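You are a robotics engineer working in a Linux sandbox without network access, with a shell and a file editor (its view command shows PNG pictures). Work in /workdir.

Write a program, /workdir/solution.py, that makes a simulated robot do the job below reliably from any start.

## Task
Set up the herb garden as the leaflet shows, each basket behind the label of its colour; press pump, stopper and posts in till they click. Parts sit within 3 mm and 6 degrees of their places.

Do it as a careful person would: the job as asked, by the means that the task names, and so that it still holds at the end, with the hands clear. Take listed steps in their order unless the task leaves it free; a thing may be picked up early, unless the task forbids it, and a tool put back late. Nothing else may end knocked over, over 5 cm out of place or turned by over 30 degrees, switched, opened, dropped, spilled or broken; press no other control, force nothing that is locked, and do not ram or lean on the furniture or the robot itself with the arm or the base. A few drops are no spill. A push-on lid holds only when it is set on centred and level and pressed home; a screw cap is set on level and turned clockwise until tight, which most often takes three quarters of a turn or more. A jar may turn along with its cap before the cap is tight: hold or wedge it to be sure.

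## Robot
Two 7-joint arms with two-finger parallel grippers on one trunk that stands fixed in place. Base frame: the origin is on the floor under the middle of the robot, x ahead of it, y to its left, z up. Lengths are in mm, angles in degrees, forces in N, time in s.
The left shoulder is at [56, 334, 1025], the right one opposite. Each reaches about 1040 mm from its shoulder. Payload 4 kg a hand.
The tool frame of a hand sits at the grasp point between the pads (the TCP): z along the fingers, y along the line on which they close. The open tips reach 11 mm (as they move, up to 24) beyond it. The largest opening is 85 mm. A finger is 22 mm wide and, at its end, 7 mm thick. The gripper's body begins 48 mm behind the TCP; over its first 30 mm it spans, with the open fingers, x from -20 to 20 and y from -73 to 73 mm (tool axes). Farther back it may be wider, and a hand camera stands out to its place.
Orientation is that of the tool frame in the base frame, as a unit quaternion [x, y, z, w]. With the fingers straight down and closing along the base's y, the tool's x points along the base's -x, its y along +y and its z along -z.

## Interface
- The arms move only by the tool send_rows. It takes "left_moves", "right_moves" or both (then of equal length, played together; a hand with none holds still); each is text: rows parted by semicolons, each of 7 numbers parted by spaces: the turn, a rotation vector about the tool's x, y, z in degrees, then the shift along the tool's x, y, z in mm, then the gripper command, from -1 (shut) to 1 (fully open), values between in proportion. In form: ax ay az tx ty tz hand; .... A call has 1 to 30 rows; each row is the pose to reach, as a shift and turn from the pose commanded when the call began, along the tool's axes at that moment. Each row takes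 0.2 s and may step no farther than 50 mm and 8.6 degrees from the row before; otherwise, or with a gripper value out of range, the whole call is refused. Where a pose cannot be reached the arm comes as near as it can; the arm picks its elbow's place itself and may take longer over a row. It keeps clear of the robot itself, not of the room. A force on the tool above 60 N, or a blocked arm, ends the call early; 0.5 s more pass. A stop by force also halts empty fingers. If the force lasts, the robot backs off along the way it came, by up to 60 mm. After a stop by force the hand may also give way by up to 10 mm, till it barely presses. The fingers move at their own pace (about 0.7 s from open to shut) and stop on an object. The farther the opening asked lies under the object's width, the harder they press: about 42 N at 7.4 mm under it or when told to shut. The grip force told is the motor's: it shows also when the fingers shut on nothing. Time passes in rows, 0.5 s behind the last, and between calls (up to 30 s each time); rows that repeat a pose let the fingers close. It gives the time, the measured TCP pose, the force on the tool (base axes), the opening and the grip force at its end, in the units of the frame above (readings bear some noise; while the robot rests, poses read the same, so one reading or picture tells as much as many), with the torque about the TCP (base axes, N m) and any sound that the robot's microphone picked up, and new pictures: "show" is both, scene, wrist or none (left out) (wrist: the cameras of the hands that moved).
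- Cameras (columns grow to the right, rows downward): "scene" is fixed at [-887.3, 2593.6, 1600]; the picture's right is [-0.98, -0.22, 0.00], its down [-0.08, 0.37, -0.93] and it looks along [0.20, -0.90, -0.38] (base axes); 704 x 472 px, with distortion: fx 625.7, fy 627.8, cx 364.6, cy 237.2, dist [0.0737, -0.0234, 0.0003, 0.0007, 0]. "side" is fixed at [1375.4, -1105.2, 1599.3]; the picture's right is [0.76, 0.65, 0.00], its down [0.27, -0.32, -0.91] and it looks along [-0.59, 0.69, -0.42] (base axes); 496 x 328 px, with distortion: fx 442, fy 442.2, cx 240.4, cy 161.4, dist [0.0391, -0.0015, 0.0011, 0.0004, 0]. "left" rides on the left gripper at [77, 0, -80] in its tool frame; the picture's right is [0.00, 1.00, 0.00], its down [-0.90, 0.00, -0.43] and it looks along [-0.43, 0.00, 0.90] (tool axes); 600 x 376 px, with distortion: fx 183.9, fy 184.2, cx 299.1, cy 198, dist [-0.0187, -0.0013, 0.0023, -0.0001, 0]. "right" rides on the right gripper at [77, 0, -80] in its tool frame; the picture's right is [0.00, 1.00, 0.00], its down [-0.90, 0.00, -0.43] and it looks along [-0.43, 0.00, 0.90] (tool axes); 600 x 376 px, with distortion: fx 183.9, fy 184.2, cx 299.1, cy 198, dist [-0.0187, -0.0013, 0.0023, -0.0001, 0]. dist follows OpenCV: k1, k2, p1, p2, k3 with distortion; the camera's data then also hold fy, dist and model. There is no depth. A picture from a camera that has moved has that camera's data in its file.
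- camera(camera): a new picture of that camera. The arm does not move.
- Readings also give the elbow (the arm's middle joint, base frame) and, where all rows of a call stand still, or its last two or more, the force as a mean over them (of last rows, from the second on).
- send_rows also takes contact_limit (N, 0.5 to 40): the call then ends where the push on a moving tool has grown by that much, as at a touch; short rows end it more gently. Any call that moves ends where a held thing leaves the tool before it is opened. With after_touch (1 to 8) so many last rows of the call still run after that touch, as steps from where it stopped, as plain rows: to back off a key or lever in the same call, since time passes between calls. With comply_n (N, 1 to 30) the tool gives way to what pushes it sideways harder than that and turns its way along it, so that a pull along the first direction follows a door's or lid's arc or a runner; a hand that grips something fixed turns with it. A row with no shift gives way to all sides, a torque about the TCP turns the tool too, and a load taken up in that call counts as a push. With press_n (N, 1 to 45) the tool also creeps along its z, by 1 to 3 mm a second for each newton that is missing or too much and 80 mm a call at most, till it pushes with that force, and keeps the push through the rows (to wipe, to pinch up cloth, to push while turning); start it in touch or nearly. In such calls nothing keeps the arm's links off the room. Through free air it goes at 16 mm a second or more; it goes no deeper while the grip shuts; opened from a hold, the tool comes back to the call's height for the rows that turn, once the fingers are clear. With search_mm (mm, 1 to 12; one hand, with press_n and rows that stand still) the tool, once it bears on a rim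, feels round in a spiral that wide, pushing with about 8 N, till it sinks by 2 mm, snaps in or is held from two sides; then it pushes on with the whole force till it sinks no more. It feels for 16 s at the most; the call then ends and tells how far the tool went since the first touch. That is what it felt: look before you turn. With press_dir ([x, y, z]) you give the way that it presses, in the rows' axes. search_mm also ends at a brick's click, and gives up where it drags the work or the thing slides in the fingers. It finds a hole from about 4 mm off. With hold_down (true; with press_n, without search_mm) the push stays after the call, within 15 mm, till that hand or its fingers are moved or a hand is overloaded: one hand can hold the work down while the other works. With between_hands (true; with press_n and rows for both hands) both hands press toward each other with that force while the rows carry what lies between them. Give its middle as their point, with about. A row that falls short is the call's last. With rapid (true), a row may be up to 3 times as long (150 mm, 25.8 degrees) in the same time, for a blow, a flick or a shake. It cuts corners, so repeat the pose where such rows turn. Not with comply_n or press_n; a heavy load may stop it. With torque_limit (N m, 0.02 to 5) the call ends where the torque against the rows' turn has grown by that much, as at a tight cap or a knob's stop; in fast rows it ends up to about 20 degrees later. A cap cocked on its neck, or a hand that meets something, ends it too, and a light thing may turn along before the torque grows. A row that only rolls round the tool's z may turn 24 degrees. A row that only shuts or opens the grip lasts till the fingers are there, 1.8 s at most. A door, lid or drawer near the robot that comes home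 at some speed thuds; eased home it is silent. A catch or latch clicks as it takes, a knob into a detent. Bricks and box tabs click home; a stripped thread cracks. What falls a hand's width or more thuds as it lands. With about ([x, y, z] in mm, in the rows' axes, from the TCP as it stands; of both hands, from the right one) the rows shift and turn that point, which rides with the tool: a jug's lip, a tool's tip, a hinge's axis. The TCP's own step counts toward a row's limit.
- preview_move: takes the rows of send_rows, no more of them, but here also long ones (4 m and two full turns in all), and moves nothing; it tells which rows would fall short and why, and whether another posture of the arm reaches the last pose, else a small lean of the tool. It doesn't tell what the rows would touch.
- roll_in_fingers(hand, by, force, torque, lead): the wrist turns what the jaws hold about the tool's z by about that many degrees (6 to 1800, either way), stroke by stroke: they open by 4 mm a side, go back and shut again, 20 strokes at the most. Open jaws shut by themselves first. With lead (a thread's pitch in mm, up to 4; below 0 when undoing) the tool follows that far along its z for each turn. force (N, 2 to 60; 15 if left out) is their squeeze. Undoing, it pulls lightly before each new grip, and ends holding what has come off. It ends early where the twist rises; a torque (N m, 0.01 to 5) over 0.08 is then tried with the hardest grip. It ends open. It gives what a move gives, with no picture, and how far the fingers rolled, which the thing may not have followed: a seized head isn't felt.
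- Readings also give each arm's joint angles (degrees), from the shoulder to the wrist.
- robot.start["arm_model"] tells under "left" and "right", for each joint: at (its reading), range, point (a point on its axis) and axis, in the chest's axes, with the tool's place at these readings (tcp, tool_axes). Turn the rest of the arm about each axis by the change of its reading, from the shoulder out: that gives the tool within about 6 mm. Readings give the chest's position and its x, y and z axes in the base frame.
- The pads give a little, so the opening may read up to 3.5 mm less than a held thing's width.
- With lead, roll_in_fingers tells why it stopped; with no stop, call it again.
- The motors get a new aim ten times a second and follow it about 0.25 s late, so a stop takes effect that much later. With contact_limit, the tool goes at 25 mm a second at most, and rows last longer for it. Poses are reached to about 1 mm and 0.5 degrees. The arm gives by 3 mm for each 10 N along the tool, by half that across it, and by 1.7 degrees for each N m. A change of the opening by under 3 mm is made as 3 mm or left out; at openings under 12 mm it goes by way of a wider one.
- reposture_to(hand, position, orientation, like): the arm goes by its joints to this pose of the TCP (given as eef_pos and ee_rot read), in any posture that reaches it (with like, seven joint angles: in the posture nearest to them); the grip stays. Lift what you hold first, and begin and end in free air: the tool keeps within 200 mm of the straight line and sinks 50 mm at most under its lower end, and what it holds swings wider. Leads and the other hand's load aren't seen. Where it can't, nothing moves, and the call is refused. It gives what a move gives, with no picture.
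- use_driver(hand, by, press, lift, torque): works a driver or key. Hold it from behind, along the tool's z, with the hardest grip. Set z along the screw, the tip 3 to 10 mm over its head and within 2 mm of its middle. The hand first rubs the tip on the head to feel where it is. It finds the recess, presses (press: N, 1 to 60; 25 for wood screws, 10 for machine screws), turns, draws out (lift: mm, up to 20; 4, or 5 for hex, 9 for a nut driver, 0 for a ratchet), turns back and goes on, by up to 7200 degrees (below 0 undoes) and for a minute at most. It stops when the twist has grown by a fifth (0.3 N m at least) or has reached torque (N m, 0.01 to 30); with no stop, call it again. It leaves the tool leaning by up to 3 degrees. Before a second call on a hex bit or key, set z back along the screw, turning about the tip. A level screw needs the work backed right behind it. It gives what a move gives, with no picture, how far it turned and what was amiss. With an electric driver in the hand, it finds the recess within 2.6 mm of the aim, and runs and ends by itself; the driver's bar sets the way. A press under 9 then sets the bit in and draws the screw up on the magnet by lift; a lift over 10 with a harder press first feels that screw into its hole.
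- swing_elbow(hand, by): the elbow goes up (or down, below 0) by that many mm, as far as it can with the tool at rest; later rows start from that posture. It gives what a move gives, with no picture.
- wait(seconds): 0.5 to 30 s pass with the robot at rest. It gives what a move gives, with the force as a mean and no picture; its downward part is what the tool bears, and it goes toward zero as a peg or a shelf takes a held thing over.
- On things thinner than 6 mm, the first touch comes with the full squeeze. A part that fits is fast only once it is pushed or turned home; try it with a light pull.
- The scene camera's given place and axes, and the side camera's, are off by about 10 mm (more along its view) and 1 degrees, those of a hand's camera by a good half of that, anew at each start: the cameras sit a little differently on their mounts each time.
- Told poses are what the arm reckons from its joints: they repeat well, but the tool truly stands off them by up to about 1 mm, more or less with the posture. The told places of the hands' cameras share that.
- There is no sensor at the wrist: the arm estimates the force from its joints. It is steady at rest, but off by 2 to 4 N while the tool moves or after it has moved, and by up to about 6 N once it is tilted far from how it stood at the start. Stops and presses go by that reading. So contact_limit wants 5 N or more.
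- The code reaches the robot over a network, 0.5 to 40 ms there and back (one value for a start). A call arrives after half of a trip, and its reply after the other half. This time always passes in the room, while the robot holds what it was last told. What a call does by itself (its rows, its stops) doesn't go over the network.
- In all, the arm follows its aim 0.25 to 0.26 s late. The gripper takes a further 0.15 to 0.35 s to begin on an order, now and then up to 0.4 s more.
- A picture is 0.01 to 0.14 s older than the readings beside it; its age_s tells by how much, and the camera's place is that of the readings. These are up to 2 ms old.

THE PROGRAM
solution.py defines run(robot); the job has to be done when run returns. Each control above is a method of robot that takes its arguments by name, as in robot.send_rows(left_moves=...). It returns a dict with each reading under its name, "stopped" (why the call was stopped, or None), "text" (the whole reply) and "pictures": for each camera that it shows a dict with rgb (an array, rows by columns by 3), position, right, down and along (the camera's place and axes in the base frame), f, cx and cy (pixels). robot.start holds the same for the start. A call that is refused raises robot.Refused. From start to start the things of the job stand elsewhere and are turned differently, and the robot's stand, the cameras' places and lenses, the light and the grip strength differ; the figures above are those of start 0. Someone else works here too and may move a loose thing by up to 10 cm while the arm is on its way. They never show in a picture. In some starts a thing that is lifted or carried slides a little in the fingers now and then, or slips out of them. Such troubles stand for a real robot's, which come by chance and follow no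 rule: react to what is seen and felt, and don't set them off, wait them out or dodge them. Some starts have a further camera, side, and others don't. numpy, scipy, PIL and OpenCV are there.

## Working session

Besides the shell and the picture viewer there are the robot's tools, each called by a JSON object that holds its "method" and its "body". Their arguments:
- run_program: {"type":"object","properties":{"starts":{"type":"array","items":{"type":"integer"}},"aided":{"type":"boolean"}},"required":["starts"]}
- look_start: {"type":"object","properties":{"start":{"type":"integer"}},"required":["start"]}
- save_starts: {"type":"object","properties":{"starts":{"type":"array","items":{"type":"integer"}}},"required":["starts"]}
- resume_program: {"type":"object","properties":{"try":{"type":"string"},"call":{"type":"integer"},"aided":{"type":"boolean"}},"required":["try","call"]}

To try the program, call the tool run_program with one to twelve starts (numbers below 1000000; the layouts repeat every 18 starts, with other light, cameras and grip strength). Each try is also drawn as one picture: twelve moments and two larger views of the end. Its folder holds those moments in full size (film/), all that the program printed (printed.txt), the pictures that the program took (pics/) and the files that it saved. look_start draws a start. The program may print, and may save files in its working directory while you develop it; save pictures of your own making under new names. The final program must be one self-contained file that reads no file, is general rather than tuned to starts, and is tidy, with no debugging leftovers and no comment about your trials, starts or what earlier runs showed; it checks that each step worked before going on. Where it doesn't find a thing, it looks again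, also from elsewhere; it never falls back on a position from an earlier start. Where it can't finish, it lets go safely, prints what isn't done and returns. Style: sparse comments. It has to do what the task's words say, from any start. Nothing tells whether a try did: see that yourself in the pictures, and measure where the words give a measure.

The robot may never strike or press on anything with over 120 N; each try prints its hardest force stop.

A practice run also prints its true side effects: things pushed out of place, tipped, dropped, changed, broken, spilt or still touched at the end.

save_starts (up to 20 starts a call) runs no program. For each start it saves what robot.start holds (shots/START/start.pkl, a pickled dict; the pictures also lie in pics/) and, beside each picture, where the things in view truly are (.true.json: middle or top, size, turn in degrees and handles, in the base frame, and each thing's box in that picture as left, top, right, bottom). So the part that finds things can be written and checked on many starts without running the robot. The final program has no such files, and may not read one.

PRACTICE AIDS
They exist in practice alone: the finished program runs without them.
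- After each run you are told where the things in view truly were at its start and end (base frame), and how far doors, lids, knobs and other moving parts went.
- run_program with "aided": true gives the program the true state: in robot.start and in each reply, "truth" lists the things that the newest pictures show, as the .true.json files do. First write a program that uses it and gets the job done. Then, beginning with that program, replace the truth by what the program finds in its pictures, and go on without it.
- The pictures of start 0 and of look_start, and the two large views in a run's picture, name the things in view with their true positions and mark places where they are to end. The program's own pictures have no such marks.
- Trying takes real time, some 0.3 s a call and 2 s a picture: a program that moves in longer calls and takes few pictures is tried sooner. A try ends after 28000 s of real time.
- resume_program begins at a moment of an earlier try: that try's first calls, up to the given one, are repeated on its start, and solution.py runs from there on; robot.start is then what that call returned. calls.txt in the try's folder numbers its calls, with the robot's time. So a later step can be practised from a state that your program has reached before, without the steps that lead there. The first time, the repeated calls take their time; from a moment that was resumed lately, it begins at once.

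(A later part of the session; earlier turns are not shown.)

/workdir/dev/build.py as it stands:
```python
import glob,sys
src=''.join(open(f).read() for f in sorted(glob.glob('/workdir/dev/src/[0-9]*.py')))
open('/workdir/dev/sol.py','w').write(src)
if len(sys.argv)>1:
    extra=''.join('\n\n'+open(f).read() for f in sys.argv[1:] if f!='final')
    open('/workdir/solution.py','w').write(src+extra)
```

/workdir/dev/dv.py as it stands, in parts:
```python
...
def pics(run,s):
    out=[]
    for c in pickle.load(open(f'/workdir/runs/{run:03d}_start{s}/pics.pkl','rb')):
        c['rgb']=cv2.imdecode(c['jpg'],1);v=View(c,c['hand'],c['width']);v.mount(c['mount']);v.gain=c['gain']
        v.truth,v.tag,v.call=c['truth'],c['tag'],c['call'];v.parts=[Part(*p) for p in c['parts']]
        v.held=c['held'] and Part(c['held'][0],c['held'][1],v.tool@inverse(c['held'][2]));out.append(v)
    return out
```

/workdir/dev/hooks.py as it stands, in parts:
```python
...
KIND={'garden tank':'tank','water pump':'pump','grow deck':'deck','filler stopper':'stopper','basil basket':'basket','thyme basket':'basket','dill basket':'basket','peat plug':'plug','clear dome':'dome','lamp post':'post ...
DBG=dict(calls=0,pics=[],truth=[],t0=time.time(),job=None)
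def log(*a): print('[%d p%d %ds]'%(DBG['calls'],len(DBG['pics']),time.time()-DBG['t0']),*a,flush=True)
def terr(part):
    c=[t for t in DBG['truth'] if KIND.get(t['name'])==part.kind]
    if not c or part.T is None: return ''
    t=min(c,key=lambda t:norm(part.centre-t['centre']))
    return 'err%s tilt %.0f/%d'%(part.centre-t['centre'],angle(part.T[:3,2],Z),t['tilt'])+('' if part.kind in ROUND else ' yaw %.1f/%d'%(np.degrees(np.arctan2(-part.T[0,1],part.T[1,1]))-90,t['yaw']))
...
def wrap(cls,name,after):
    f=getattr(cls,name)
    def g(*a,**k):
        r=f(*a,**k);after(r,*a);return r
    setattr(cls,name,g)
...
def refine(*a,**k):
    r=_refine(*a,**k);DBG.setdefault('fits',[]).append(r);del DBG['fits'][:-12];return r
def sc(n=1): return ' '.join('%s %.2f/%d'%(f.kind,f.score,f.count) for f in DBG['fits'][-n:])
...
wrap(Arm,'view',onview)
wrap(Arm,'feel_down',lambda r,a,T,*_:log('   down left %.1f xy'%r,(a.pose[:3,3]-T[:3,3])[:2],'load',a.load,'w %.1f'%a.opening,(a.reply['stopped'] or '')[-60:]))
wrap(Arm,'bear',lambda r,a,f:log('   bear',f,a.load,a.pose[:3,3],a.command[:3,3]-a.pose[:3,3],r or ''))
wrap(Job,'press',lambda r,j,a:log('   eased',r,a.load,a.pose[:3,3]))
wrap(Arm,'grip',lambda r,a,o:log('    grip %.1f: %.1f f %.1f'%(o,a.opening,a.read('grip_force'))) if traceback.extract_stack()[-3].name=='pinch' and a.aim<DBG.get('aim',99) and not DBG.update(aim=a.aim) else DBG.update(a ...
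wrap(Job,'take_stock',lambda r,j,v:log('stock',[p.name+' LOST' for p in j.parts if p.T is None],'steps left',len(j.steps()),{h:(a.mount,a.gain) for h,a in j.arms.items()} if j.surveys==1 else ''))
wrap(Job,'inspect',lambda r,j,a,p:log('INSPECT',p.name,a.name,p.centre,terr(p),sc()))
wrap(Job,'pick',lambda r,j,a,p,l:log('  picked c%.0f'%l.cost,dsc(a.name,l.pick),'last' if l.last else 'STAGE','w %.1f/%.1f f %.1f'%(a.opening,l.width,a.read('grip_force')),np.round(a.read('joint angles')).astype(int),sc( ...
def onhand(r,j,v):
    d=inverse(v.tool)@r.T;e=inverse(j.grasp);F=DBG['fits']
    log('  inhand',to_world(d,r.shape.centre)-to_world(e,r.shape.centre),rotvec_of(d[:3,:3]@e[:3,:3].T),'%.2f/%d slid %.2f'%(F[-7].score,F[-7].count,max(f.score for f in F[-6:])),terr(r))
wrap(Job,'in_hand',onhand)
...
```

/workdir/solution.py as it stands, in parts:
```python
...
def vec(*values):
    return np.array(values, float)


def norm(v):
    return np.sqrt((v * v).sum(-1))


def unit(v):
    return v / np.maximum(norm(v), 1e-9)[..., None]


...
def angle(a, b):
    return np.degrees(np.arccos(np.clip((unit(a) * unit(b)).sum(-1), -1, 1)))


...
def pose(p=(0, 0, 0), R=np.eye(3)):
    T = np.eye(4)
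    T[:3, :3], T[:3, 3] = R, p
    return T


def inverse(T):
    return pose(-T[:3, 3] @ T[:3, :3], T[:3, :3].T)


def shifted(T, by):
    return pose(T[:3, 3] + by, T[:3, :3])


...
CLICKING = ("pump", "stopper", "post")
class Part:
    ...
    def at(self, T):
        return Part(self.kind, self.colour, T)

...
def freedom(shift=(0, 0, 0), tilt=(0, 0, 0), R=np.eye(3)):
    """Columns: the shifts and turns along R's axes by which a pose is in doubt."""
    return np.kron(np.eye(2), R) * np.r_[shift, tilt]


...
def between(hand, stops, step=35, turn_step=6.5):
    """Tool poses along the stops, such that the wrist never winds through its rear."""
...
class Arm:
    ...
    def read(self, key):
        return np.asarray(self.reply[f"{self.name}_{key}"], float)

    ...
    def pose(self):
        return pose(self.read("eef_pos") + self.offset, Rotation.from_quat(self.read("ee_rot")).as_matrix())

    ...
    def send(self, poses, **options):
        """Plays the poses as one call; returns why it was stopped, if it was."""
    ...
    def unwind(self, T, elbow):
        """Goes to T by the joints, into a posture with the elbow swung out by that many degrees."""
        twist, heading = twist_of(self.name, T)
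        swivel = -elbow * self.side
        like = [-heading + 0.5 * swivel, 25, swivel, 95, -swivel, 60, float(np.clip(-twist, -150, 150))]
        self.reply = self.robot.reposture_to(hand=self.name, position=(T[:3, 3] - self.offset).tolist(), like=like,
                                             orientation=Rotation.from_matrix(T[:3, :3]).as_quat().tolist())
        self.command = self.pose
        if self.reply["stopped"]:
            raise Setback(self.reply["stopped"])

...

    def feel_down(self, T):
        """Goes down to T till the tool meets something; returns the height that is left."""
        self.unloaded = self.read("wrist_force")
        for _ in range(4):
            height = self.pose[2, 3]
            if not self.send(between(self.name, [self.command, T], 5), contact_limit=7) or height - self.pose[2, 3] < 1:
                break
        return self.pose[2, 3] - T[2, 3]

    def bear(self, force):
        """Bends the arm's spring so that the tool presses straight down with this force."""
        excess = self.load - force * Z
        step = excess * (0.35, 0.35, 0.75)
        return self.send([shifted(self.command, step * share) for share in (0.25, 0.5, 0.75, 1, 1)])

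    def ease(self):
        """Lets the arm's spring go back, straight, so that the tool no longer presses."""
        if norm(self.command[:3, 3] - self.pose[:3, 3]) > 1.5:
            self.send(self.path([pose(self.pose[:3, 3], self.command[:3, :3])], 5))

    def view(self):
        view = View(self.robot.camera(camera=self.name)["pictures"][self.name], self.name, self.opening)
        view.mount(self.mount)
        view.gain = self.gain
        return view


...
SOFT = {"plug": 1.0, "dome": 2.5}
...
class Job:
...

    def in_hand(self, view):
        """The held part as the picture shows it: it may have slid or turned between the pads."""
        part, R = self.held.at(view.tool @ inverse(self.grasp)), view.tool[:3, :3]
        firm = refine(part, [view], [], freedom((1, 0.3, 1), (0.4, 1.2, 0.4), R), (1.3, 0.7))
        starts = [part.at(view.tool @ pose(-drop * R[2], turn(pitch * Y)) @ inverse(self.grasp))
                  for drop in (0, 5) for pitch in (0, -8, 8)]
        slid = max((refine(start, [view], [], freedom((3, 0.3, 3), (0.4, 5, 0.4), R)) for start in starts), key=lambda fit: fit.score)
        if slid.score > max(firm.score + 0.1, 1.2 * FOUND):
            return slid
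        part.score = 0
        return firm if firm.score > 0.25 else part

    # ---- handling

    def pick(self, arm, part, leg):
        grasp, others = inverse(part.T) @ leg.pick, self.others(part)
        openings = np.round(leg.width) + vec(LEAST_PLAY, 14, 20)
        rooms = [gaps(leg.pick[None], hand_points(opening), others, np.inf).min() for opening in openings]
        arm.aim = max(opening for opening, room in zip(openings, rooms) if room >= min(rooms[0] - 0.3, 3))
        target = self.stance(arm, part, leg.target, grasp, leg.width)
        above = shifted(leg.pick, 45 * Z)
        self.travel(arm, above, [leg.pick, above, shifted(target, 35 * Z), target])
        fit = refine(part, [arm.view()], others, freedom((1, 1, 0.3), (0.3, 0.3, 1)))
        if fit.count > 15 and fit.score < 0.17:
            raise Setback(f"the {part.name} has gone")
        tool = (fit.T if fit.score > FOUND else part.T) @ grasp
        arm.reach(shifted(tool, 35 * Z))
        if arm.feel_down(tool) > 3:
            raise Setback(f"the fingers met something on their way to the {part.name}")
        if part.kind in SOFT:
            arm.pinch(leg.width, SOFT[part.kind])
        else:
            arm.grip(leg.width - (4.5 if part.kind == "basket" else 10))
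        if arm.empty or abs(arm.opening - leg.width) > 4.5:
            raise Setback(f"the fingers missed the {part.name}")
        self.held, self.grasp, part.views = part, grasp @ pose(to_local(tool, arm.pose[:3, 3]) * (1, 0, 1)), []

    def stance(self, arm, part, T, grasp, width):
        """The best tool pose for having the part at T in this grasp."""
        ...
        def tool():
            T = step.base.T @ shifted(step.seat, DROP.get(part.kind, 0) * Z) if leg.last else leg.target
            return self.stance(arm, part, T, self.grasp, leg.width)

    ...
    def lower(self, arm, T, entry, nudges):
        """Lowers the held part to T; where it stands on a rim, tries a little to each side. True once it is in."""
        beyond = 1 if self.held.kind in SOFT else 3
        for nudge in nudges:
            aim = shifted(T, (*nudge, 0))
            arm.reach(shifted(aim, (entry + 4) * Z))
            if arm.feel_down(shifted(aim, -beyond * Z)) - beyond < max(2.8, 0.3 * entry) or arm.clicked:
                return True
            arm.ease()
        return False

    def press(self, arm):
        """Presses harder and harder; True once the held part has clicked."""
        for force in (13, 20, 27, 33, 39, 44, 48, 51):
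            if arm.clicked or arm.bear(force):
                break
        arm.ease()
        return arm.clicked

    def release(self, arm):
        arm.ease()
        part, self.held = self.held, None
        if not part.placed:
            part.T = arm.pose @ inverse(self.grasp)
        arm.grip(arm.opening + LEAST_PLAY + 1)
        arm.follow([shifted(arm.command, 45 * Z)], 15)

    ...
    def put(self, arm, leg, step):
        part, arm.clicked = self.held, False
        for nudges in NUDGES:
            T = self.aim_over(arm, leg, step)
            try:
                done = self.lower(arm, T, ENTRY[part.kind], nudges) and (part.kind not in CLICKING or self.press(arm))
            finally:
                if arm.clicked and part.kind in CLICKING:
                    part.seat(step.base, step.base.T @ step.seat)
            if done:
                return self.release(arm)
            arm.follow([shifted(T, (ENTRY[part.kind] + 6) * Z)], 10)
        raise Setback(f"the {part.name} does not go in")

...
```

```bash
cd /workdir/dev && cat > ed.py <<'EOF'
import glob
class F:
    def __init__(s,n): s.p=n if '.' in n else glob.glob('/workdir/dev/src/%s*'%n)[0];s.s=open(s.p).read()
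    def rep(s,a,b):
        assert s.s.count(a)==1,(s.s.count(a),a)
        s.s=s.s.replace(a,b);s.save()
    def span(s,a,b,new):
        assert s.s.count(a)==1,(s.s.count(a),a)
        i=s.s.index(a);j=s.s.index(b,i) if b else len(s.s)
        s.s=s.s[:i]+new+s.s[j:];s.save()
    def save(s): open(s.p,'w').write(s.s)
EOF
python - <<'EOF'
from ed import F
f=F('70')
f.span('        swivel = -elbow','        self.reply = self.robot.repost','''        like = [-self.side * heading - 0.45 * elbow, 30, -elbow, 90, elbow, 55, np.clip(-self.side * twist - elbow / 2, -150, 150)]
''')
f.rep('like=like,','like=list(map(float, like)),')
f.span('    def feel_down','    def ease','''    def feel_down(self, T):
        """Goes down to T till the tool meets something; returns the height that is left."""
        self.unloaded = self.read("wrist_force")
        for _ in range(4):
            height = self.pose[2, 3]
            if not self.send(between(self.name, [self.command, T], 5), contact_limit=7):
                break
            self.command = shifted(T, (self.pose[2, 3] - T[2, 3]) * Z)
            if height - self.pose[2, 3] < 1:
                break
        return self.pose[2, 3] - T[2, 3]

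    def press(self):
        """Bends the arm's spring, more and more and so that the tool presses straight down; True after a click."""
        give = -0.75 * Z
        for force in (13, 20, 27, 33, 39, 44, 49):
            if self.clicked:
                break
            load, bend = self.load, self.command[:3, 3] - self.pose[:3, 3]
            if load[2] > 9:
                give = np.clip((bend + 0.3 * load * (1, 1, 0)) / load[2], (-0.45, -0.45, -1.2), (0.45, 0.45, -0.3))
            self.send([shifted(self.command, (give * force - bend) * share) for share in (0.25, 0.5, 0.75, 1, 1)])
        self.ease()
        return self.clicked

''')
f=F('80')
f.span('    def press(self, arm):','    def release','')
f.rep('self.press(arm))','arm.press())')
f.rep('< max(2.8, 0.3 * entry) or arm.clicked:','< inside or arm.clicked:')
f.rep('''        beyond = 1 if self.held.kind in SOFT else 3
''','''        beyond, inside = 1 if self.held.kind in SOFT else 3, min(entry / 2, 8) + 1.5 * (self.held.kind in CLICKING)
''')
f.span('    def in_hand','    # ---- handling','''    def in_hand(self, view):
        """The held part as the picture shows it."""
        part = self.held.at(view.tool @ inverse(self.grasp))
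        ray, y = unit(part.centre - view.eye), view.tool[:3, 1]
        across = unit(np.cross(y, ray))
        firm = refine(part, [view], [], freedom((0.7, 0.3, 0.1), (0.3, 0.6, 0.3), np.column_stack([across, y, np.cross(across, y)])), (1.3, 0.7))
        part.score = 0
        return firm if firm.score > 0.25 else part

''')
f.rep('''(1, 0, 1)), []
''','''(1, 0, 1)), []
        self.gripped = arm.view()
''')
f=F('/workdir/dev/hooks.py')
f.span("wrap(Arm,'bear'","wrap(Arm,'grip'","""def onsend(r,a,*_):
    if traceback.extract_stack()[-3].name=='press': log('   bear',a.load,a.pose[:3,3],a.command[:3,3]-a.pose[:3,3],(r or '')[30:70])
wrap(Arm,'send',onsend)
wrap(Arm,'press',lambda r,a:log('   eased',r,a.load,a.pose[:3,3]))
def thand(p,v):
    c=[t for t in DBG['truth'] if KIND.get(t['name'])==p.kind]
    if not c: return ''
    t=min(c,key=lambda t:norm(p.centre-t['centre']))
    return 'TRUE%s tilt %d/%.0f'%((vec(*t['centre'])-p.centre)@v.tool[:3,:3],t['tilt'],angle(p.T[:3,2],Z))
""")
f.rep("(a.reply['stopped'] or '')[-60:]))","'STOP' if a.reply['stopped'] else ''))")
f.rep(".astype(int),sc()))\ndef onhand",".astype(int),sc(),thand(p.at(j.gripped.tool@inverse(j.grasp)),j.gripped)))\ndef onhand")
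f.rep("'%.2f/%d slid %.2f'%(F[-7].score,F[-7].count,max(f.score for f in F[-6:])),terr(r))","sc(),thand(j.held.at(v.tool@e),v))")
EOF
python build.py hooks.py; python -c "import ast;ast.parse(open('../solution.py').read())"
```

```text
(no output)
```

{"method": "run_program", "body": {"starts": [1,3,7,8], "aided": true}}

```text
start 1: the program ran to its end; ended at 752 s after 633 calls; force stops 0; side effects: none; picture: runs/025_start1/film.png
truly, at the start (base frame, mm): grow deck middle [755.0, 499.0, 746.0], turned -27.0 degrees; basil basket middle [765.0, -125.0, 756.0], turned -90.0 degrees; peat plug middle [649.0, -57.0, 755.0], turned -113.0 degrees; clear dome middle [584.0, 194.0, 747.0], turned -61.0 degrees; thyme basket middle [765.0, -197.0, 756.0], turned -90.0 degrees; peat plug middle [834.0, -128.0, 743.0], turned -126.0 degrees; clear dome middle [694.0, -317.0, 741.0], turned -11.0 degrees; dill basket middle [743.0, -59.0, 756.0], turned 63.0 degrees; peat plug middle [761.0, -330.0, 743.0], turned 2.0 degrees; clear dome middle [624.0, -235.0, 747.0], turned 103.0 degrees; light bar middle [570.0, 405.0, 740.0], turned -90.0 degrees; water pump middle [665.0, 278.0, 745.0], turned 94.0 degrees; filler stopper middle [621.0, 354.0, 743.0], turned 86.0 degrees; lamp post middle [760.0, -263.0, 801.0], turned -90.0 degrees; lamp post middle [685.0, -263.0, 801.0], turned -90.0 degrees; garden board middle [670.0, 135.0, 735.0], turned -90.0 degrees
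truly, at the end (base frame, mm): grow deck middle [754.0, 134.0, 804.0], turned -90.0 degrees; basil basket middle [741.0, 198.0, 789.0], turned -76.0 degrees; peat plug middle [742.0, 197.0, 792.0], turned -96.0 degrees; clear dome middle [742.0, 197.0, 819.0], turned -91.0 degrees; thyme basket middle [740.0, 134.0, 789.0], turned -31.0 degrees; peat plug middle [740.0, 133.0, 792.0], turned -111.0 degrees; clear dome middle [740.0, 71.0, 819.0], turned 79.0 degrees; dill basket middle [740.0, 70.0, 789.0], turned 65.0 degrees; peat plug middle [740.0, 70.0, 792.0], turned 3.0 degrees; clear dome middle [742.0, 134.0, 819.0], turned 119.0 degrees; light bar middle [755.0, 134.0, 908.0], turned 90.0 degrees; water pump middle [777.0, 135.0, 756.0], turned 90.0 degrees; filler stopper middle [783.0, 70.0, 807.0], turned 71.0 degrees; lamp post middle [754.0, 16.0, 848.0], turned -60.0 degrees; lamp post middle [754.0, 254.0, 848.0], turned -45.0 degrees
.1 0.7 0.2] tilt 0/0
[511 p106 1007s]   inhand [-0.2  0.  -0.2] [0.  0.2 0. ] post 0.73/60 TRUE[-0.2  1.3  0.4] tilt 0/1
[511 p106 1007s]   over tilt39 tw8 d507 [15 36 10 94 -1 10 -9] tank 0.77/57 err[ 0.3  1.7 -0. ] tilt 0/0 yaw -90.0/-90
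[514 p106 1014s]    down left 4.9 xy [ 0.9 -0.1] load [-2.2  0.   6.1] w 14.8 
[515 p106 1020s]    bear [-3.5  0.4 10.9] [747.9 255.6 894.1] [-1.2  0.3 -9.8] 
[516 p106 1027s]    bear [-2.1  0.2 17.9] [747.7 255.8 893.8] [ -3.9   0.6 -17.6] 
[517 p106 1033s]    stop None heard snap
[517 p106 1033s]    bear [-4.4  0.8 25.8] [746.  255.3 892.5] [ -5.2   1.5 -25.2] 
[518 p106 1040s]    eased True [ 0.2  0.5 -0.1] [746.8 255.1 892.5]
[529 p108 1054s] INSPECT post right [ 761.3 -262.5  801.7] err[1.3 0.5 0.7] tilt 0/0 post 0.58/283
[534 p109 1060s]    down left -0.3 xy [-0.4  0.7] load [-0.3 -0.8  0.1] w 35.3 
[537 p110 1066s]   picked c8 tilt30 tw-7 d556 last w 14.8/15.0 f 36.5 [  5  46  -4  84  17  21 -21] post 0.57/66 TRUE[-1.4  0.9  0. ] tilt 0/0
[540 p111 1072s]   inhand [-0.1 -0.1 -0.1] [-0.1  0.1 -0. ] post 0.58/76 TRUE[-1.   0.1  0.4] tilt 1/0
[540 p111 1073s]   over tilt30 tw4 d636 [ 19  50 -16  61  16  40  -6] tank 0.49/85 err[1.8 0.5 1.7] tilt 0/0 yaw -90.1/-90
[542 p111 1077s]    down left 3.4 xy [0.5 0.7] load [0.3 0.1 1.7] w 14.8 
[543 p111 1082s]    bear [-1.2 -0.5  6.5] [751.3  14.7 895.6] [-1.5 -0.8 -9.6] 
[544 p111 1088s]    bear [-0.8 -0.3 10.9] [753.3  16.2 895.4] [ -2.   -1.5 -14.8] 
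[545 p111 1094s]    stop None heard snap
[545 p111 1094s]    bear [-10.   -5.7  26.8] [750.   13.6 893.2] [ -2.2  -1.3 -30.2] 
[546 p111 1101s]    eased True [ 1.   0.4 -1.9] [750.3  13.6 893.3]
[557 p113 1115s] INSPECT bar left [570.1 405.2 739.3] err[ 0.1  0.2 -0.7] tilt 0/0 yaw -90.1/-90 bar 0.93/1260
[562 p114 1123s]    down left -0.3 xy [0.5 0.6] load [ 1.2  0.1 -0.6] w 64.1 
[565 p115 1129s]   picked c17 tilt39 tw104 d532 last w 44.0/44.0 f 35.6 [ 49  77  68  91 -34  50 -76] bar 0.90/560 TRUE[-0.1  0.1 -0.4] tilt 0/0
[570 p116 1149s]   inhand [-0.1 -0.  -0.1] [-0.  -0.2 -0.1] bar 0.90/462 TRUE[2.  0.5 0.1] tilt 0/0
[570 p116 1149s]   over tilt40 tw-91 d712 [  0  64   7  28 -46  90  94] tank 0.68/5 err[1.6 0.5 1.7] tilt 0/0 yaw -90.2/-90
[572 p116 1153s]    down left 1.1 xy [-0.2 -0.2] load [0.2 0.2 3.9] w 44.0 
[581 p118 1164s]   CONFIRM bar True [ 1.1  0.3 -0.7] mis 1.6 bar 0.86/1325 err[ 0.3  1.9 -1. ] tilt 0/0 yaw -90.1/90
[631 p134 1214s] stock [] steps left 0 
The herb garden is set up.
[633 p134 1221s] end cpu 99

start 3: the program ran to its end; ended at 749 s after 643 calls; force stops 1, the hardest at 94 N; side effects: none; picture: runs/025_start3/film.png
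truly, at the start (base frame, mm): grow deck middle [740.0, 315.0, 746.0], turned -90.0 degrees; basil basket middle [765.0, -225.0, 756.0], turned -90.0 degrees; peat plug middle [698.0, -132.0, 755.0], turned 96.0 degrees; clear dome middle [531.0, -14.0, 747.0], turned -55.0 degrees; thyme basket middle [765.0, -297.0, 756.0], turned -90.0 degrees; peat plug middle [845.0, -140.0, 743.0], turned -29.0 degrees; clear dome middle [595.0, -245.0, 747.0], turned -90.0 degrees; dill basket middle [783.0, -152.0, 756.0], turned -160.0 degrees; peat plug middle [682.0, -406.0, 743.0], turned -9.0 degrees; clear dome middle [598.0, -385.0, 747.0], turned -43.0 degrees; light bar middle [521.0, 254.0, 737.0], turned 94.0 degrees; water pump middle [631.0, 377.0, 745.0], turned -80.0 degrees; filler stopper middle [648.0, 281.0, 743.0], turned 117.0 degrees; lamp post middle [760.0, -363.0, 801.0], turned -90.0 degrees; lamp post middle [685.0, -363.0, 801.0], turned -90.0 degrees; garden board middle [670.0, 35.0, 735.0], turned -90.0 degrees
truly, at the end (base frame, mm): grow deck middle [754.0, 35.0, 804.0], turned -90.0 degrees; basil basket middle [738.0, 100.0, 789.0], turned -75.0 degrees; peat plug middle [740.0, 35.0, 792.0], turned 66.0 degrees; clear dome middle [739.0, 99.0, 819.0], turned -85.0 degrees; thyme basket middle [740.0, 34.0, 789.0], turned -28.0 degrees; peat plug middle [737.0, 101.0, 792.0], turned 3.0 degrees; clear dome middle [740.0, 34.0, 819.0], turned -90.0 degrees; dill basket middle [739.0, -29.0, 789.0], turned -161.0 degrees; peat plug middle [740.0, -28.0, 792.0], turned -35.0 degrees; clear dome middle [740.0, -28.0, 819.0], turned 15.0 degrees; light bar middle [753.0, 35.0, 908.0], turned 90.0 degrees; water pump middle [776.0,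 34.0, 756.0], turned 90.0 degrees; filler stopper middle [783.0, -29.0, 807.0], turned 94.0 degrees; lamp post middle [754.0, 153.0, 848.0], turned -60.0 degrees; lamp post middle [753.0, -85.0, 848.0], turned -75.0 degrees
 0.7 1. ] tilt 0/0
[524 p120 989s]   inhand [0.1 0.  0. ] [ 0.  -0.1  0. ] post 0.68/62 TRUE[0.4 1.5 0.3] tilt 0/0
[524 p120 989s]   over tilt40 tw-6 d653 [39 55  7 54 -2 31 -6] tank 0.80/23 err[-1.4  1.6  1. ] tilt 0/0 yaw -90.2/-90
[526 p120 994s]    down left 4.4 xy [ 0.6 -0. ] load [-1.4 -2.   3.8] w 14.8 
[527 p120 1000s]    bear [-2.2 -2.4  8. ] [747.  151.6 894.4] [-1.2 -0.5 -9.6] 
[528 p120 1006s]    bear [-2.8 -2.9 11.5] [749.  153.5 894.1] [ -2.   -1.9 -14.7] 
[529 p120 1013s]    stop None heard snap
[529 p120 1013s]    bear [-4.4 -3.9 23.7] [746.4 151.5 892.9] [ -4.1  -4.5 -31.2] 
[530 p120 1020s]    eased True [-0.4 -2.3  0.8] [746.9 151.9 893.1]
[539 p122 1032s] INSPECT post right [ 684.2 -362.2  801.5] err[-0.8  0.8  0.5] tilt 0/0 post 0.65/314
[544 p123 1039s]    down left 0.3 xy [-0.6  0.1] load [ 1.1 -1.2 -0.4] w 35.2 
[547 p124 1045s]   picked c8 tilt19 tw3 d531 last w 14.8/15.0 f 32.2 [  0  41   6  90 -10  30  12] post 0.60/90 TRUE[0.8 1.3 1. ] tilt 0/0
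[550 p125 1051s]   inhand [ 0.  -0.1  0. ] [-0.1 -0.1 -0. ] post 0.55/83 TRUE[0.5 1.1 0.8] tilt 1/0
[550 p125 1051s]   over tilt19 tw-5 d650 [23 49  6 55 -3 56 -4] tank 0.70/92 err[-0.3  1.4  1. ] tilt 0/0 yaw -90.1/-90
[553 p125 1059s]    down left 3.7 xy [-0.2  0.2] load [ 0.2 -0.6  5.3] w 14.8 
[554 p125 1064s]    bear [-0.1 -1.  11.2] [747.7 -84.3 897.3] [-0.2 -0.1 -9.6] 
[555 p125 1069s]    bear [-0.5 -0.9 17.8] [749.4 -84.  897.2] [ -2.1  -1.  -17.1] 
[556 p125 1074s]    stop None heard snap
[556 p125 1074s]    bear [-3.3 -1.6 26. ] [749.4 -84.  896. ] [ -3.4  -1.9 -24.8] 
[557 p125 1080s]    eased True [-0.7 -1.3  1.8] [748.8 -84.4 896.2]
[566 p127 1091s] INSPECT bar right [518.4 254.5 735.5] err[-1.6  0.5 -1.5] tilt 19/20 yaw -86.6/93 bar 0.82/1236
[571 p128 1098s]    down left -0.5 xy [0.  0.4] load [-0.9  1.  -1. ] w 58.4 
[574 p129 1104s]   picked c18 tilt51 tw62 d534 last w 44.0/44.0 f 32.5 [ 18  71 -39  88  33  -9  48] bar 0.86/474 TRUE[ 0.3  0.5 -1. ] tilt 19/19
[577 p130 1113s]   inhand [ 0.  -0.1 -0. ] [ 0.1  0.1 -0.1] bar 0.77/430 TRUE[ 0.4  0.6 -0.7] tilt 1/0
[577 p130 1113s]   over tilt49 tw79 d714 [  0  76 -67  26  16  74  72] tank 0.40/11 err[-0.6  1.5  1.1] tilt 0/0 yaw -89.9/-90
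[579 p130 1118s]    down left 2.6 xy [ 0.1 -0.1] load [-0.1 -4.2  3.4] w 44.0 
[589 p132 1132s]   CONFIRM bar True [ 0.4  0.  -0.9] mis 1.6 bar 0.79/1386 err[-0.8  1.3 -0.1] tilt 1/0 yaw -90.0/90
[641 p148 1188s] stock [] steps left 0 
The herb garden is set up.
[643 p148 1195s] end cpu 103

start 7: the program ran to its end; ended at 413 s after 239 calls; force stops 0; side effects: none; picture: runs/025_start7/film.png
truly, at the start (base frame, mm): grow deck middle [742.0, 402.0, 746.0], turned 104.0 degrees; basil basket middle [765.0, -175.0, 756.0], turned -90.0 degrees; peat plug middle [834.0, -176.0, 730.0], turned 90.0 degrees; clear dome middle [565.0, 1.0, 747.0], turned 143.0 degrees; thyme basket middle [765.0, -247.0, 756.0], turned -90.0 degrees; peat plug middle [703.0, -95.0, 755.0], turned -57.0 degrees; clear dome middle [595.0, -195.0, 747.0], turned -90.0 degrees; dill basket middle [765.0, -103.0, 756.0], turned -90.0 degrees; peat plug middle [648.0, -333.0, 755.0], turned -17.0 degrees; clear dome middle [725.0, -375.0, 735.0], turned -134.0 degrees; light bar middle [570.0, 355.0, 740.0], turned -90.0 degrees; water pump middle [640.0, 280.0, 750.0], turned -90.0 degrees; filler stopper middle [631.0, 350.0, 743.0], turned 13.0 degrees; lamp post middle [760.0, -313.0, 801.0], turned -90.0 degrees; lamp post middle [685.0, -313.0, 801.0], turned -90.0 degrees; garden board middle [670.0, 85.0, 735.0], turned -90.0 degrees
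truly, at the end (base frame, mm): grow deck middle [742.0, 402.0, 746.0], turned 104.0 degrees; basil basket middle [765.0, -175.0, 756.0], turned -90.0 degrees; peat plug middle [834.0, -176.0, 730.0], turned 90.0 degrees; clear dome middle [565.0, 1.0, 747.0], turned 143.0 degrees; thyme basket middle [765.0, -247.0, 756.0], turned -90.0 degrees; peat plug middle [640.0, 55.0, 755.0], turned -57.0 degrees; clear dome middle [595.0, -195.0, 747.0], turned -90.0 degrees; dill basket middle [765.0, -103.0, 756.0], turned -90.0 degrees; peat plug middle [648.0, -333.0, 755.0], turned -17.0 degrees; clear dome middle [725.0, -375.0, 735.0], turned -134.0 degrees; light bar middle [570.0, 355.0, 740.0], turned -90.0 degrees; water pump middle [777.0, 85.0, 756.0], turned -90.0 degrees; filler stopper middle [596.0, 115.0, 743.0], turned -2.0 degrees; lamp post middle [760.0, -313.0, 801.0], turned -90.0 degrees; lamp post middle [685.0, -313.0, 801.0], turned -90.0 degrees
eft -0.5 xy [ 0.1 -0.1] load [ 0.2  0.6 -0.8] w 43.9 
[149 p34 421s]     grip 22.7: 23.1 f 0.3
[153 p34 428s]     grip 22.3: 22.8 f 2.1
[154 p35 429s]   picked c7 tilt0 tw-4 d650 STAGE w 22.8/23.7 f 2.1 [ 16  61 -22  58  22  65  -7] plug 0.44/83 TRUE[ 0.3  0.3 -1.1] tilt 0/0
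[157 p36 432s]   inhand [-0.3 -0.1 -0.2] [-0.   0.7  0. ] plug 0.43/94 TRUE[ 0.2  1.  -0.9] tilt 0/0
[157 p36 432s]   over tilt0 tw-4 d655 [ 16  60 -23  56  21  67  -6]
[159 p36 435s]    down left 1.7 xy [ 0.5 -0.5] load [-0.2  0.5  3.8] w 22.8 
[169 p38 472s] INSPECT plug left [640.8  55.4 755.3] err[0.8 0.4 0.3] tilt 0/0 plug 0.63/141
[174 p39 502s]    down left -0.8 xy [0.5 0.4] load [-0.4 -0.6 -0.5] w 44.6 
[176 p39 506s]     grip 22.7: 22.8 f 1.9
[177 p40 507s]   picked c7 tilt0 tw-4 d651 STAGE w 22.8/23.7 f 1.9 [ 12  64 -33  57  32  67 -12] plug 0.46/83 TRUE[-0.4  1.4 -0.5] tilt 1/0
[180 p41 509s]   inhand [-0.3  0.  -0.2] [-0.2  0.4  0. ] plug 0.45/94 TRUE[ 0.2  0.9 -0. ] tilt 2/0
[180 p41 509s]   over tilt0 tw-4 d653 [ 12  62 -33  56  31  70 -11]
[182 p41 513s]    down left 1.2 xy [ 0.6 -0.3] load [-0.1  0.9  3.1] w 22.8 
[191 p43 547s] INSPECT plug left [639.9  55.3 755.3] err[0.9 1.3 0.3] tilt 0/0 plug 0.61/141
[196 p44 576s]    down left 0.2 xy [ 1.3 -0.1] load [-0.2 -1.   0.7] w 44.6 
[198 p44 580s]     grip 22.7: 23.1 f 0.1
[202 p44 588s]     grip 22.3: 22.8 f 2.0
[203 p45 589s]   picked c7 tilt0 tw-4 d650 STAGE w 22.8/23.7 f 2.0 [ 12  64 -36  57  35  68 -14] plug 0.49/83 TRUE[-0.   0.8 -0.8] tilt 1/0
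[206 p46 591s]   inhand [-0.4 -0.2 -0.3] [ 0.1  0.6 -0. ] plug 0.42/93 TRUE[-0.4  0.5 -0.3] tilt 1/0
[206 p46 591s]   over tilt0 tw-4 d655 [ 11  63 -38  56  35  71 -14]
[210 p46 597s]    down left 1.3 xy [-0.  -0.3] load [-2.6  0.7  4.9] w 22.8 
[219 p48 631s] INSPECT plug left [640.1  56.  755.2] err[0.1 1.  0.2] tilt 0/0 plug 0.61/138
[225 p49 664s]    down left -0.2 xy [0.  0.4] load [ 0.9 -1.3  0.4] w 44.6 
[227 p49 668s]     grip 22.7: 22.8 f 1.7
[228 p50 669s]   picked c7 tilt0 tw-4 d650 STAGE w 22.8/23.7 f 1.7 [ 10  65 -40  57  38  69 -16] plug 0.44/83 TRUE[ 0.4  0.5 -0.9] tilt 1/0
[231 p51 671s]   inhand [-0.2  0.  -0.1] [-0.3  0.5  0. ] plug 0.40/95 TRUE[ 0.4  1.3 -0.1] tilt 1/0
[231 p51 671s]   over tilt0 tw-4 d653 [ 10  63 -40  56  37  72 -15]
[234 p51 676s]    down left 1.2 xy [ 0.3 -0. ] load [-1.7 -0.4  3.4] w 22.8 
Not done: deck, stopper, green basket, purple basket, yellow basket, plug, plug, plug, dome, dome, dome, post, post, bar
[239 p51 683s] end cpu 190

start 8: the program ran to its end; ended at 791 s after 688 calls; force stops 0; side effects: none; picture: runs/025_start8/film.png
truly, at the start (base frame, mm): grow deck middle [781.0, 348.0, 745.0], turned 94.0 degrees; basil basket middle [765.0, -275.0, 756.0], turned -90.0 degrees; peat plug middle [671.0, -237.0, 755.0], turned 148.0 degrees; clear dome middle [562.0, 5.0, 747.0], turned 51.0 degrees; thyme basket middle [765.0, -347.0, 756.0], turned -90.0 degrees; peat plug middle [847.0, -151.0, 743.0], turned 95.0 degrees; clear dome middle [618.0, -338.0, 747.0], turned 23.0 degrees; dill basket middle [785.0, -216.0, 756.0], turned 177.0 degrees; peat plug middle [606.0, -484.0, 743.0], turned -178.0 degrees; clear dome middle [627.0, -413.0, 747.0], turned 66.0 degrees; light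 bar middle [639.0, 352.0, 740.0], turned -93.0 degrees; water pump middle [670.0, 92.0, 745.0], turned 65.0 degrees; filler stopper middle [597.0, 65.0, 743.0], turned -176.0 degrees; lamp post middle [760.0, -413.0, 801.0], turned -90.0 degrees; lamp post middle [685.0, -413.0, 801.0], turned -90.0 degrees; garden board middle [670.0, -15.0, 735.0], turned -90.0 degrees
truly, at the end (base frame, mm): grow deck middle [754.0, -15.0, 804.0], turned -90.0 degrees; basil basket middle [741.0, 50.0, 789.0], turned -75.0 degrees; peat plug middle [740.0, -15.0, 792.0], turned 149.0 degrees; clear dome middle [741.0, 49.0, 819.0], turned 36.0 degrees; thyme basket middle [740.0, -15.0, 789.0], turned -44.0 degrees; peat plug middle [740.0, -81.0, 792.0], turned 128.0 degrees; clear dome middle [740.0, -15.0, 819.0], turned 67.0 degrees; dill basket middle [740.0, -80.0, 789.0], turned 163.0 degrees; peat plug middle [741.0, 50.0, 792.0], turned -136.0 degrees; clear dome middle [740.0, -79.0, 819.0], turned 156.0 degrees; light bar middle [755.0, -16.0, 908.0], turned 90.0 degrees; water pump middle [777.0, -15.0, 756.0], turned 90.0 degrees; filler stopper middle [783.0, -79.0, 807.0], turned 169.0 degrees; lamp post middle [754.0, -134.0, 848.0], turned -75.0 degrees; lamp post middle [754.0, 104.0, 848.0], turned -60.0 degrees
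nd [-0.2 -0.1 -0.2] [-0.   0.2 -0. ] post 0.46/77 TRUE[-0.1 -1.3 -0. ] tilt 0/0
[567 p130 1034s]   over tilt29 tw-2 d679 [ 20  61 -41  45  46  55 -22] tank 0.82/59 err[ 0.6 -0.4  0.6] tilt 0/0 yaw -90.1/-90
[569 p130 1039s]    down left 4.7 xy [0.4 0.4] load [-2.  -2.7  4.9] w 14.8 
[570 p130 1045s]    bear [-1.8 -2.9  8.9] [751.1 101.5 896.5] [-1.  -0.5 -9.9] 
[571 p130 1050s]    bear [-2.1 -2.7 13.7] [752.7 102.2 895.9] [ -1.6  -0.7 -14.4] 
[572 p130 1056s]    stop None heard snap
[572 p130 1056s]    bear [-5.5 -3.5 24.1] [752.3 101.6 894.7] [ -4.   -2.4 -27.2] 
[573 p130 1063s]    eased True [-4.3 -4.3  2.1] [752.  101.5 894.8]
[582 p132 1077s] INSPECT post right [ 760.5 -413.9  801.1] err[ 0.5 -0.9  0.1] tilt 0/0 post 0.69/323
[587 p133 1083s]    down left -0.7 xy [-0.2 -0.1] load [ 2.  -0.1 -0.5] w 34.8 
[590 p134 1089s]   picked c8 tilt20 tw7 d610 last w 14.8/15.0 f 34.3 [-25  55 -37  69  38  46 -16] post 0.70/125 TRUE[-0.9 -1.3 -0.1] tilt 0/0
[593 p135 1096s]   inhand [-0.4 -0.1 -0.3] [-0.2 -0.1 -0.1] post 0.65/120 TRUE[-1.  -1.4 -0.7] tilt 0/0
[593 p135 1096s]   over tilt20 tw-1 d637 [  0  53 -40  59  40  59 -22] tank 0.72/95 err[ 1.2 -0.7  0.6] tilt 0/0 yaw -90.1/-90
[595 p135 1101s]    down left 3.9 xy [ 0.1 -0.5] load [-2.5 -1.8  6. ] w 14.8 
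[596 p135 1108s]    bear [-3.1 -0.6 12.9] [ 751.9 -135.8  896.9] [-1.2 -0.6 -9.6] 
[597 p135 1114s]    bear [-2.6 -0.9 17.7] [ 751.2 -136.1  896.8] [ -2.6  -0.9 -14.9] 
[598 p135 1120s]    stop None heard snap
[598 p135 1120s]    bear [-3.8 -1.3 25.4] [ 749.6 -136.2  895.9] [ -3.6  -1.7 -21.8] 
[599 p135 1126s]    eased True [ 0.4 -1.2  2.4] [ 749.8 -136.1  896. ]
[610 p137 1141s] INSPECT bar left [640.1 351.1 739. ] err[ 1.1 -0.9 -1. ] tilt 0/0 yaw -93.5/-93 bar 0.78/1265
[615 p138 1149s]    down left -0.6 xy [-0.2 -0. ] load [ 0.5 -0.5  0. ] w 64.0 
[618 p139 1156s]   picked c18 tilt49 tw108 d617 last w 43.9/44.0 f 38.5 [ 49  84  66  70 -21  62 -93] bar 0.91/490 TRUE[ 0.7 -0.9 -0.4] tilt 0/0
[623 p140 1176s]   inhand [-0.1  0.1 -0.1] [-0.   0.2  0. ] bar 0.87/442 TRUE[-0.3  0.2  0.5] tilt 0/0
[623 p140 1176s]   over tilt49 tw-81 d715 [  7  68  -3  28 -48  80  89] tank 0.78/14 err[ 2.2 -1.3  0.7] tilt 0/0 yaw -90.2/-90
[626 p140 1186s]    down left 2.9 xy [-0.6  0.4] load [-2.  -0.8  5.6] w 43.9 
[636 p142 1200s]   CONFIRM bar True [-0.4 -0.4 -0.2] mis 1.4 bar 0.85/1388 err[ 0.7 -0.5 -0.3] tilt 1/0 yaw -90.3/90
[686 p158 1254s] stock [] steps left 0 
The herb garden is set up.
[688 p158 1262s] end cpu 113
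```

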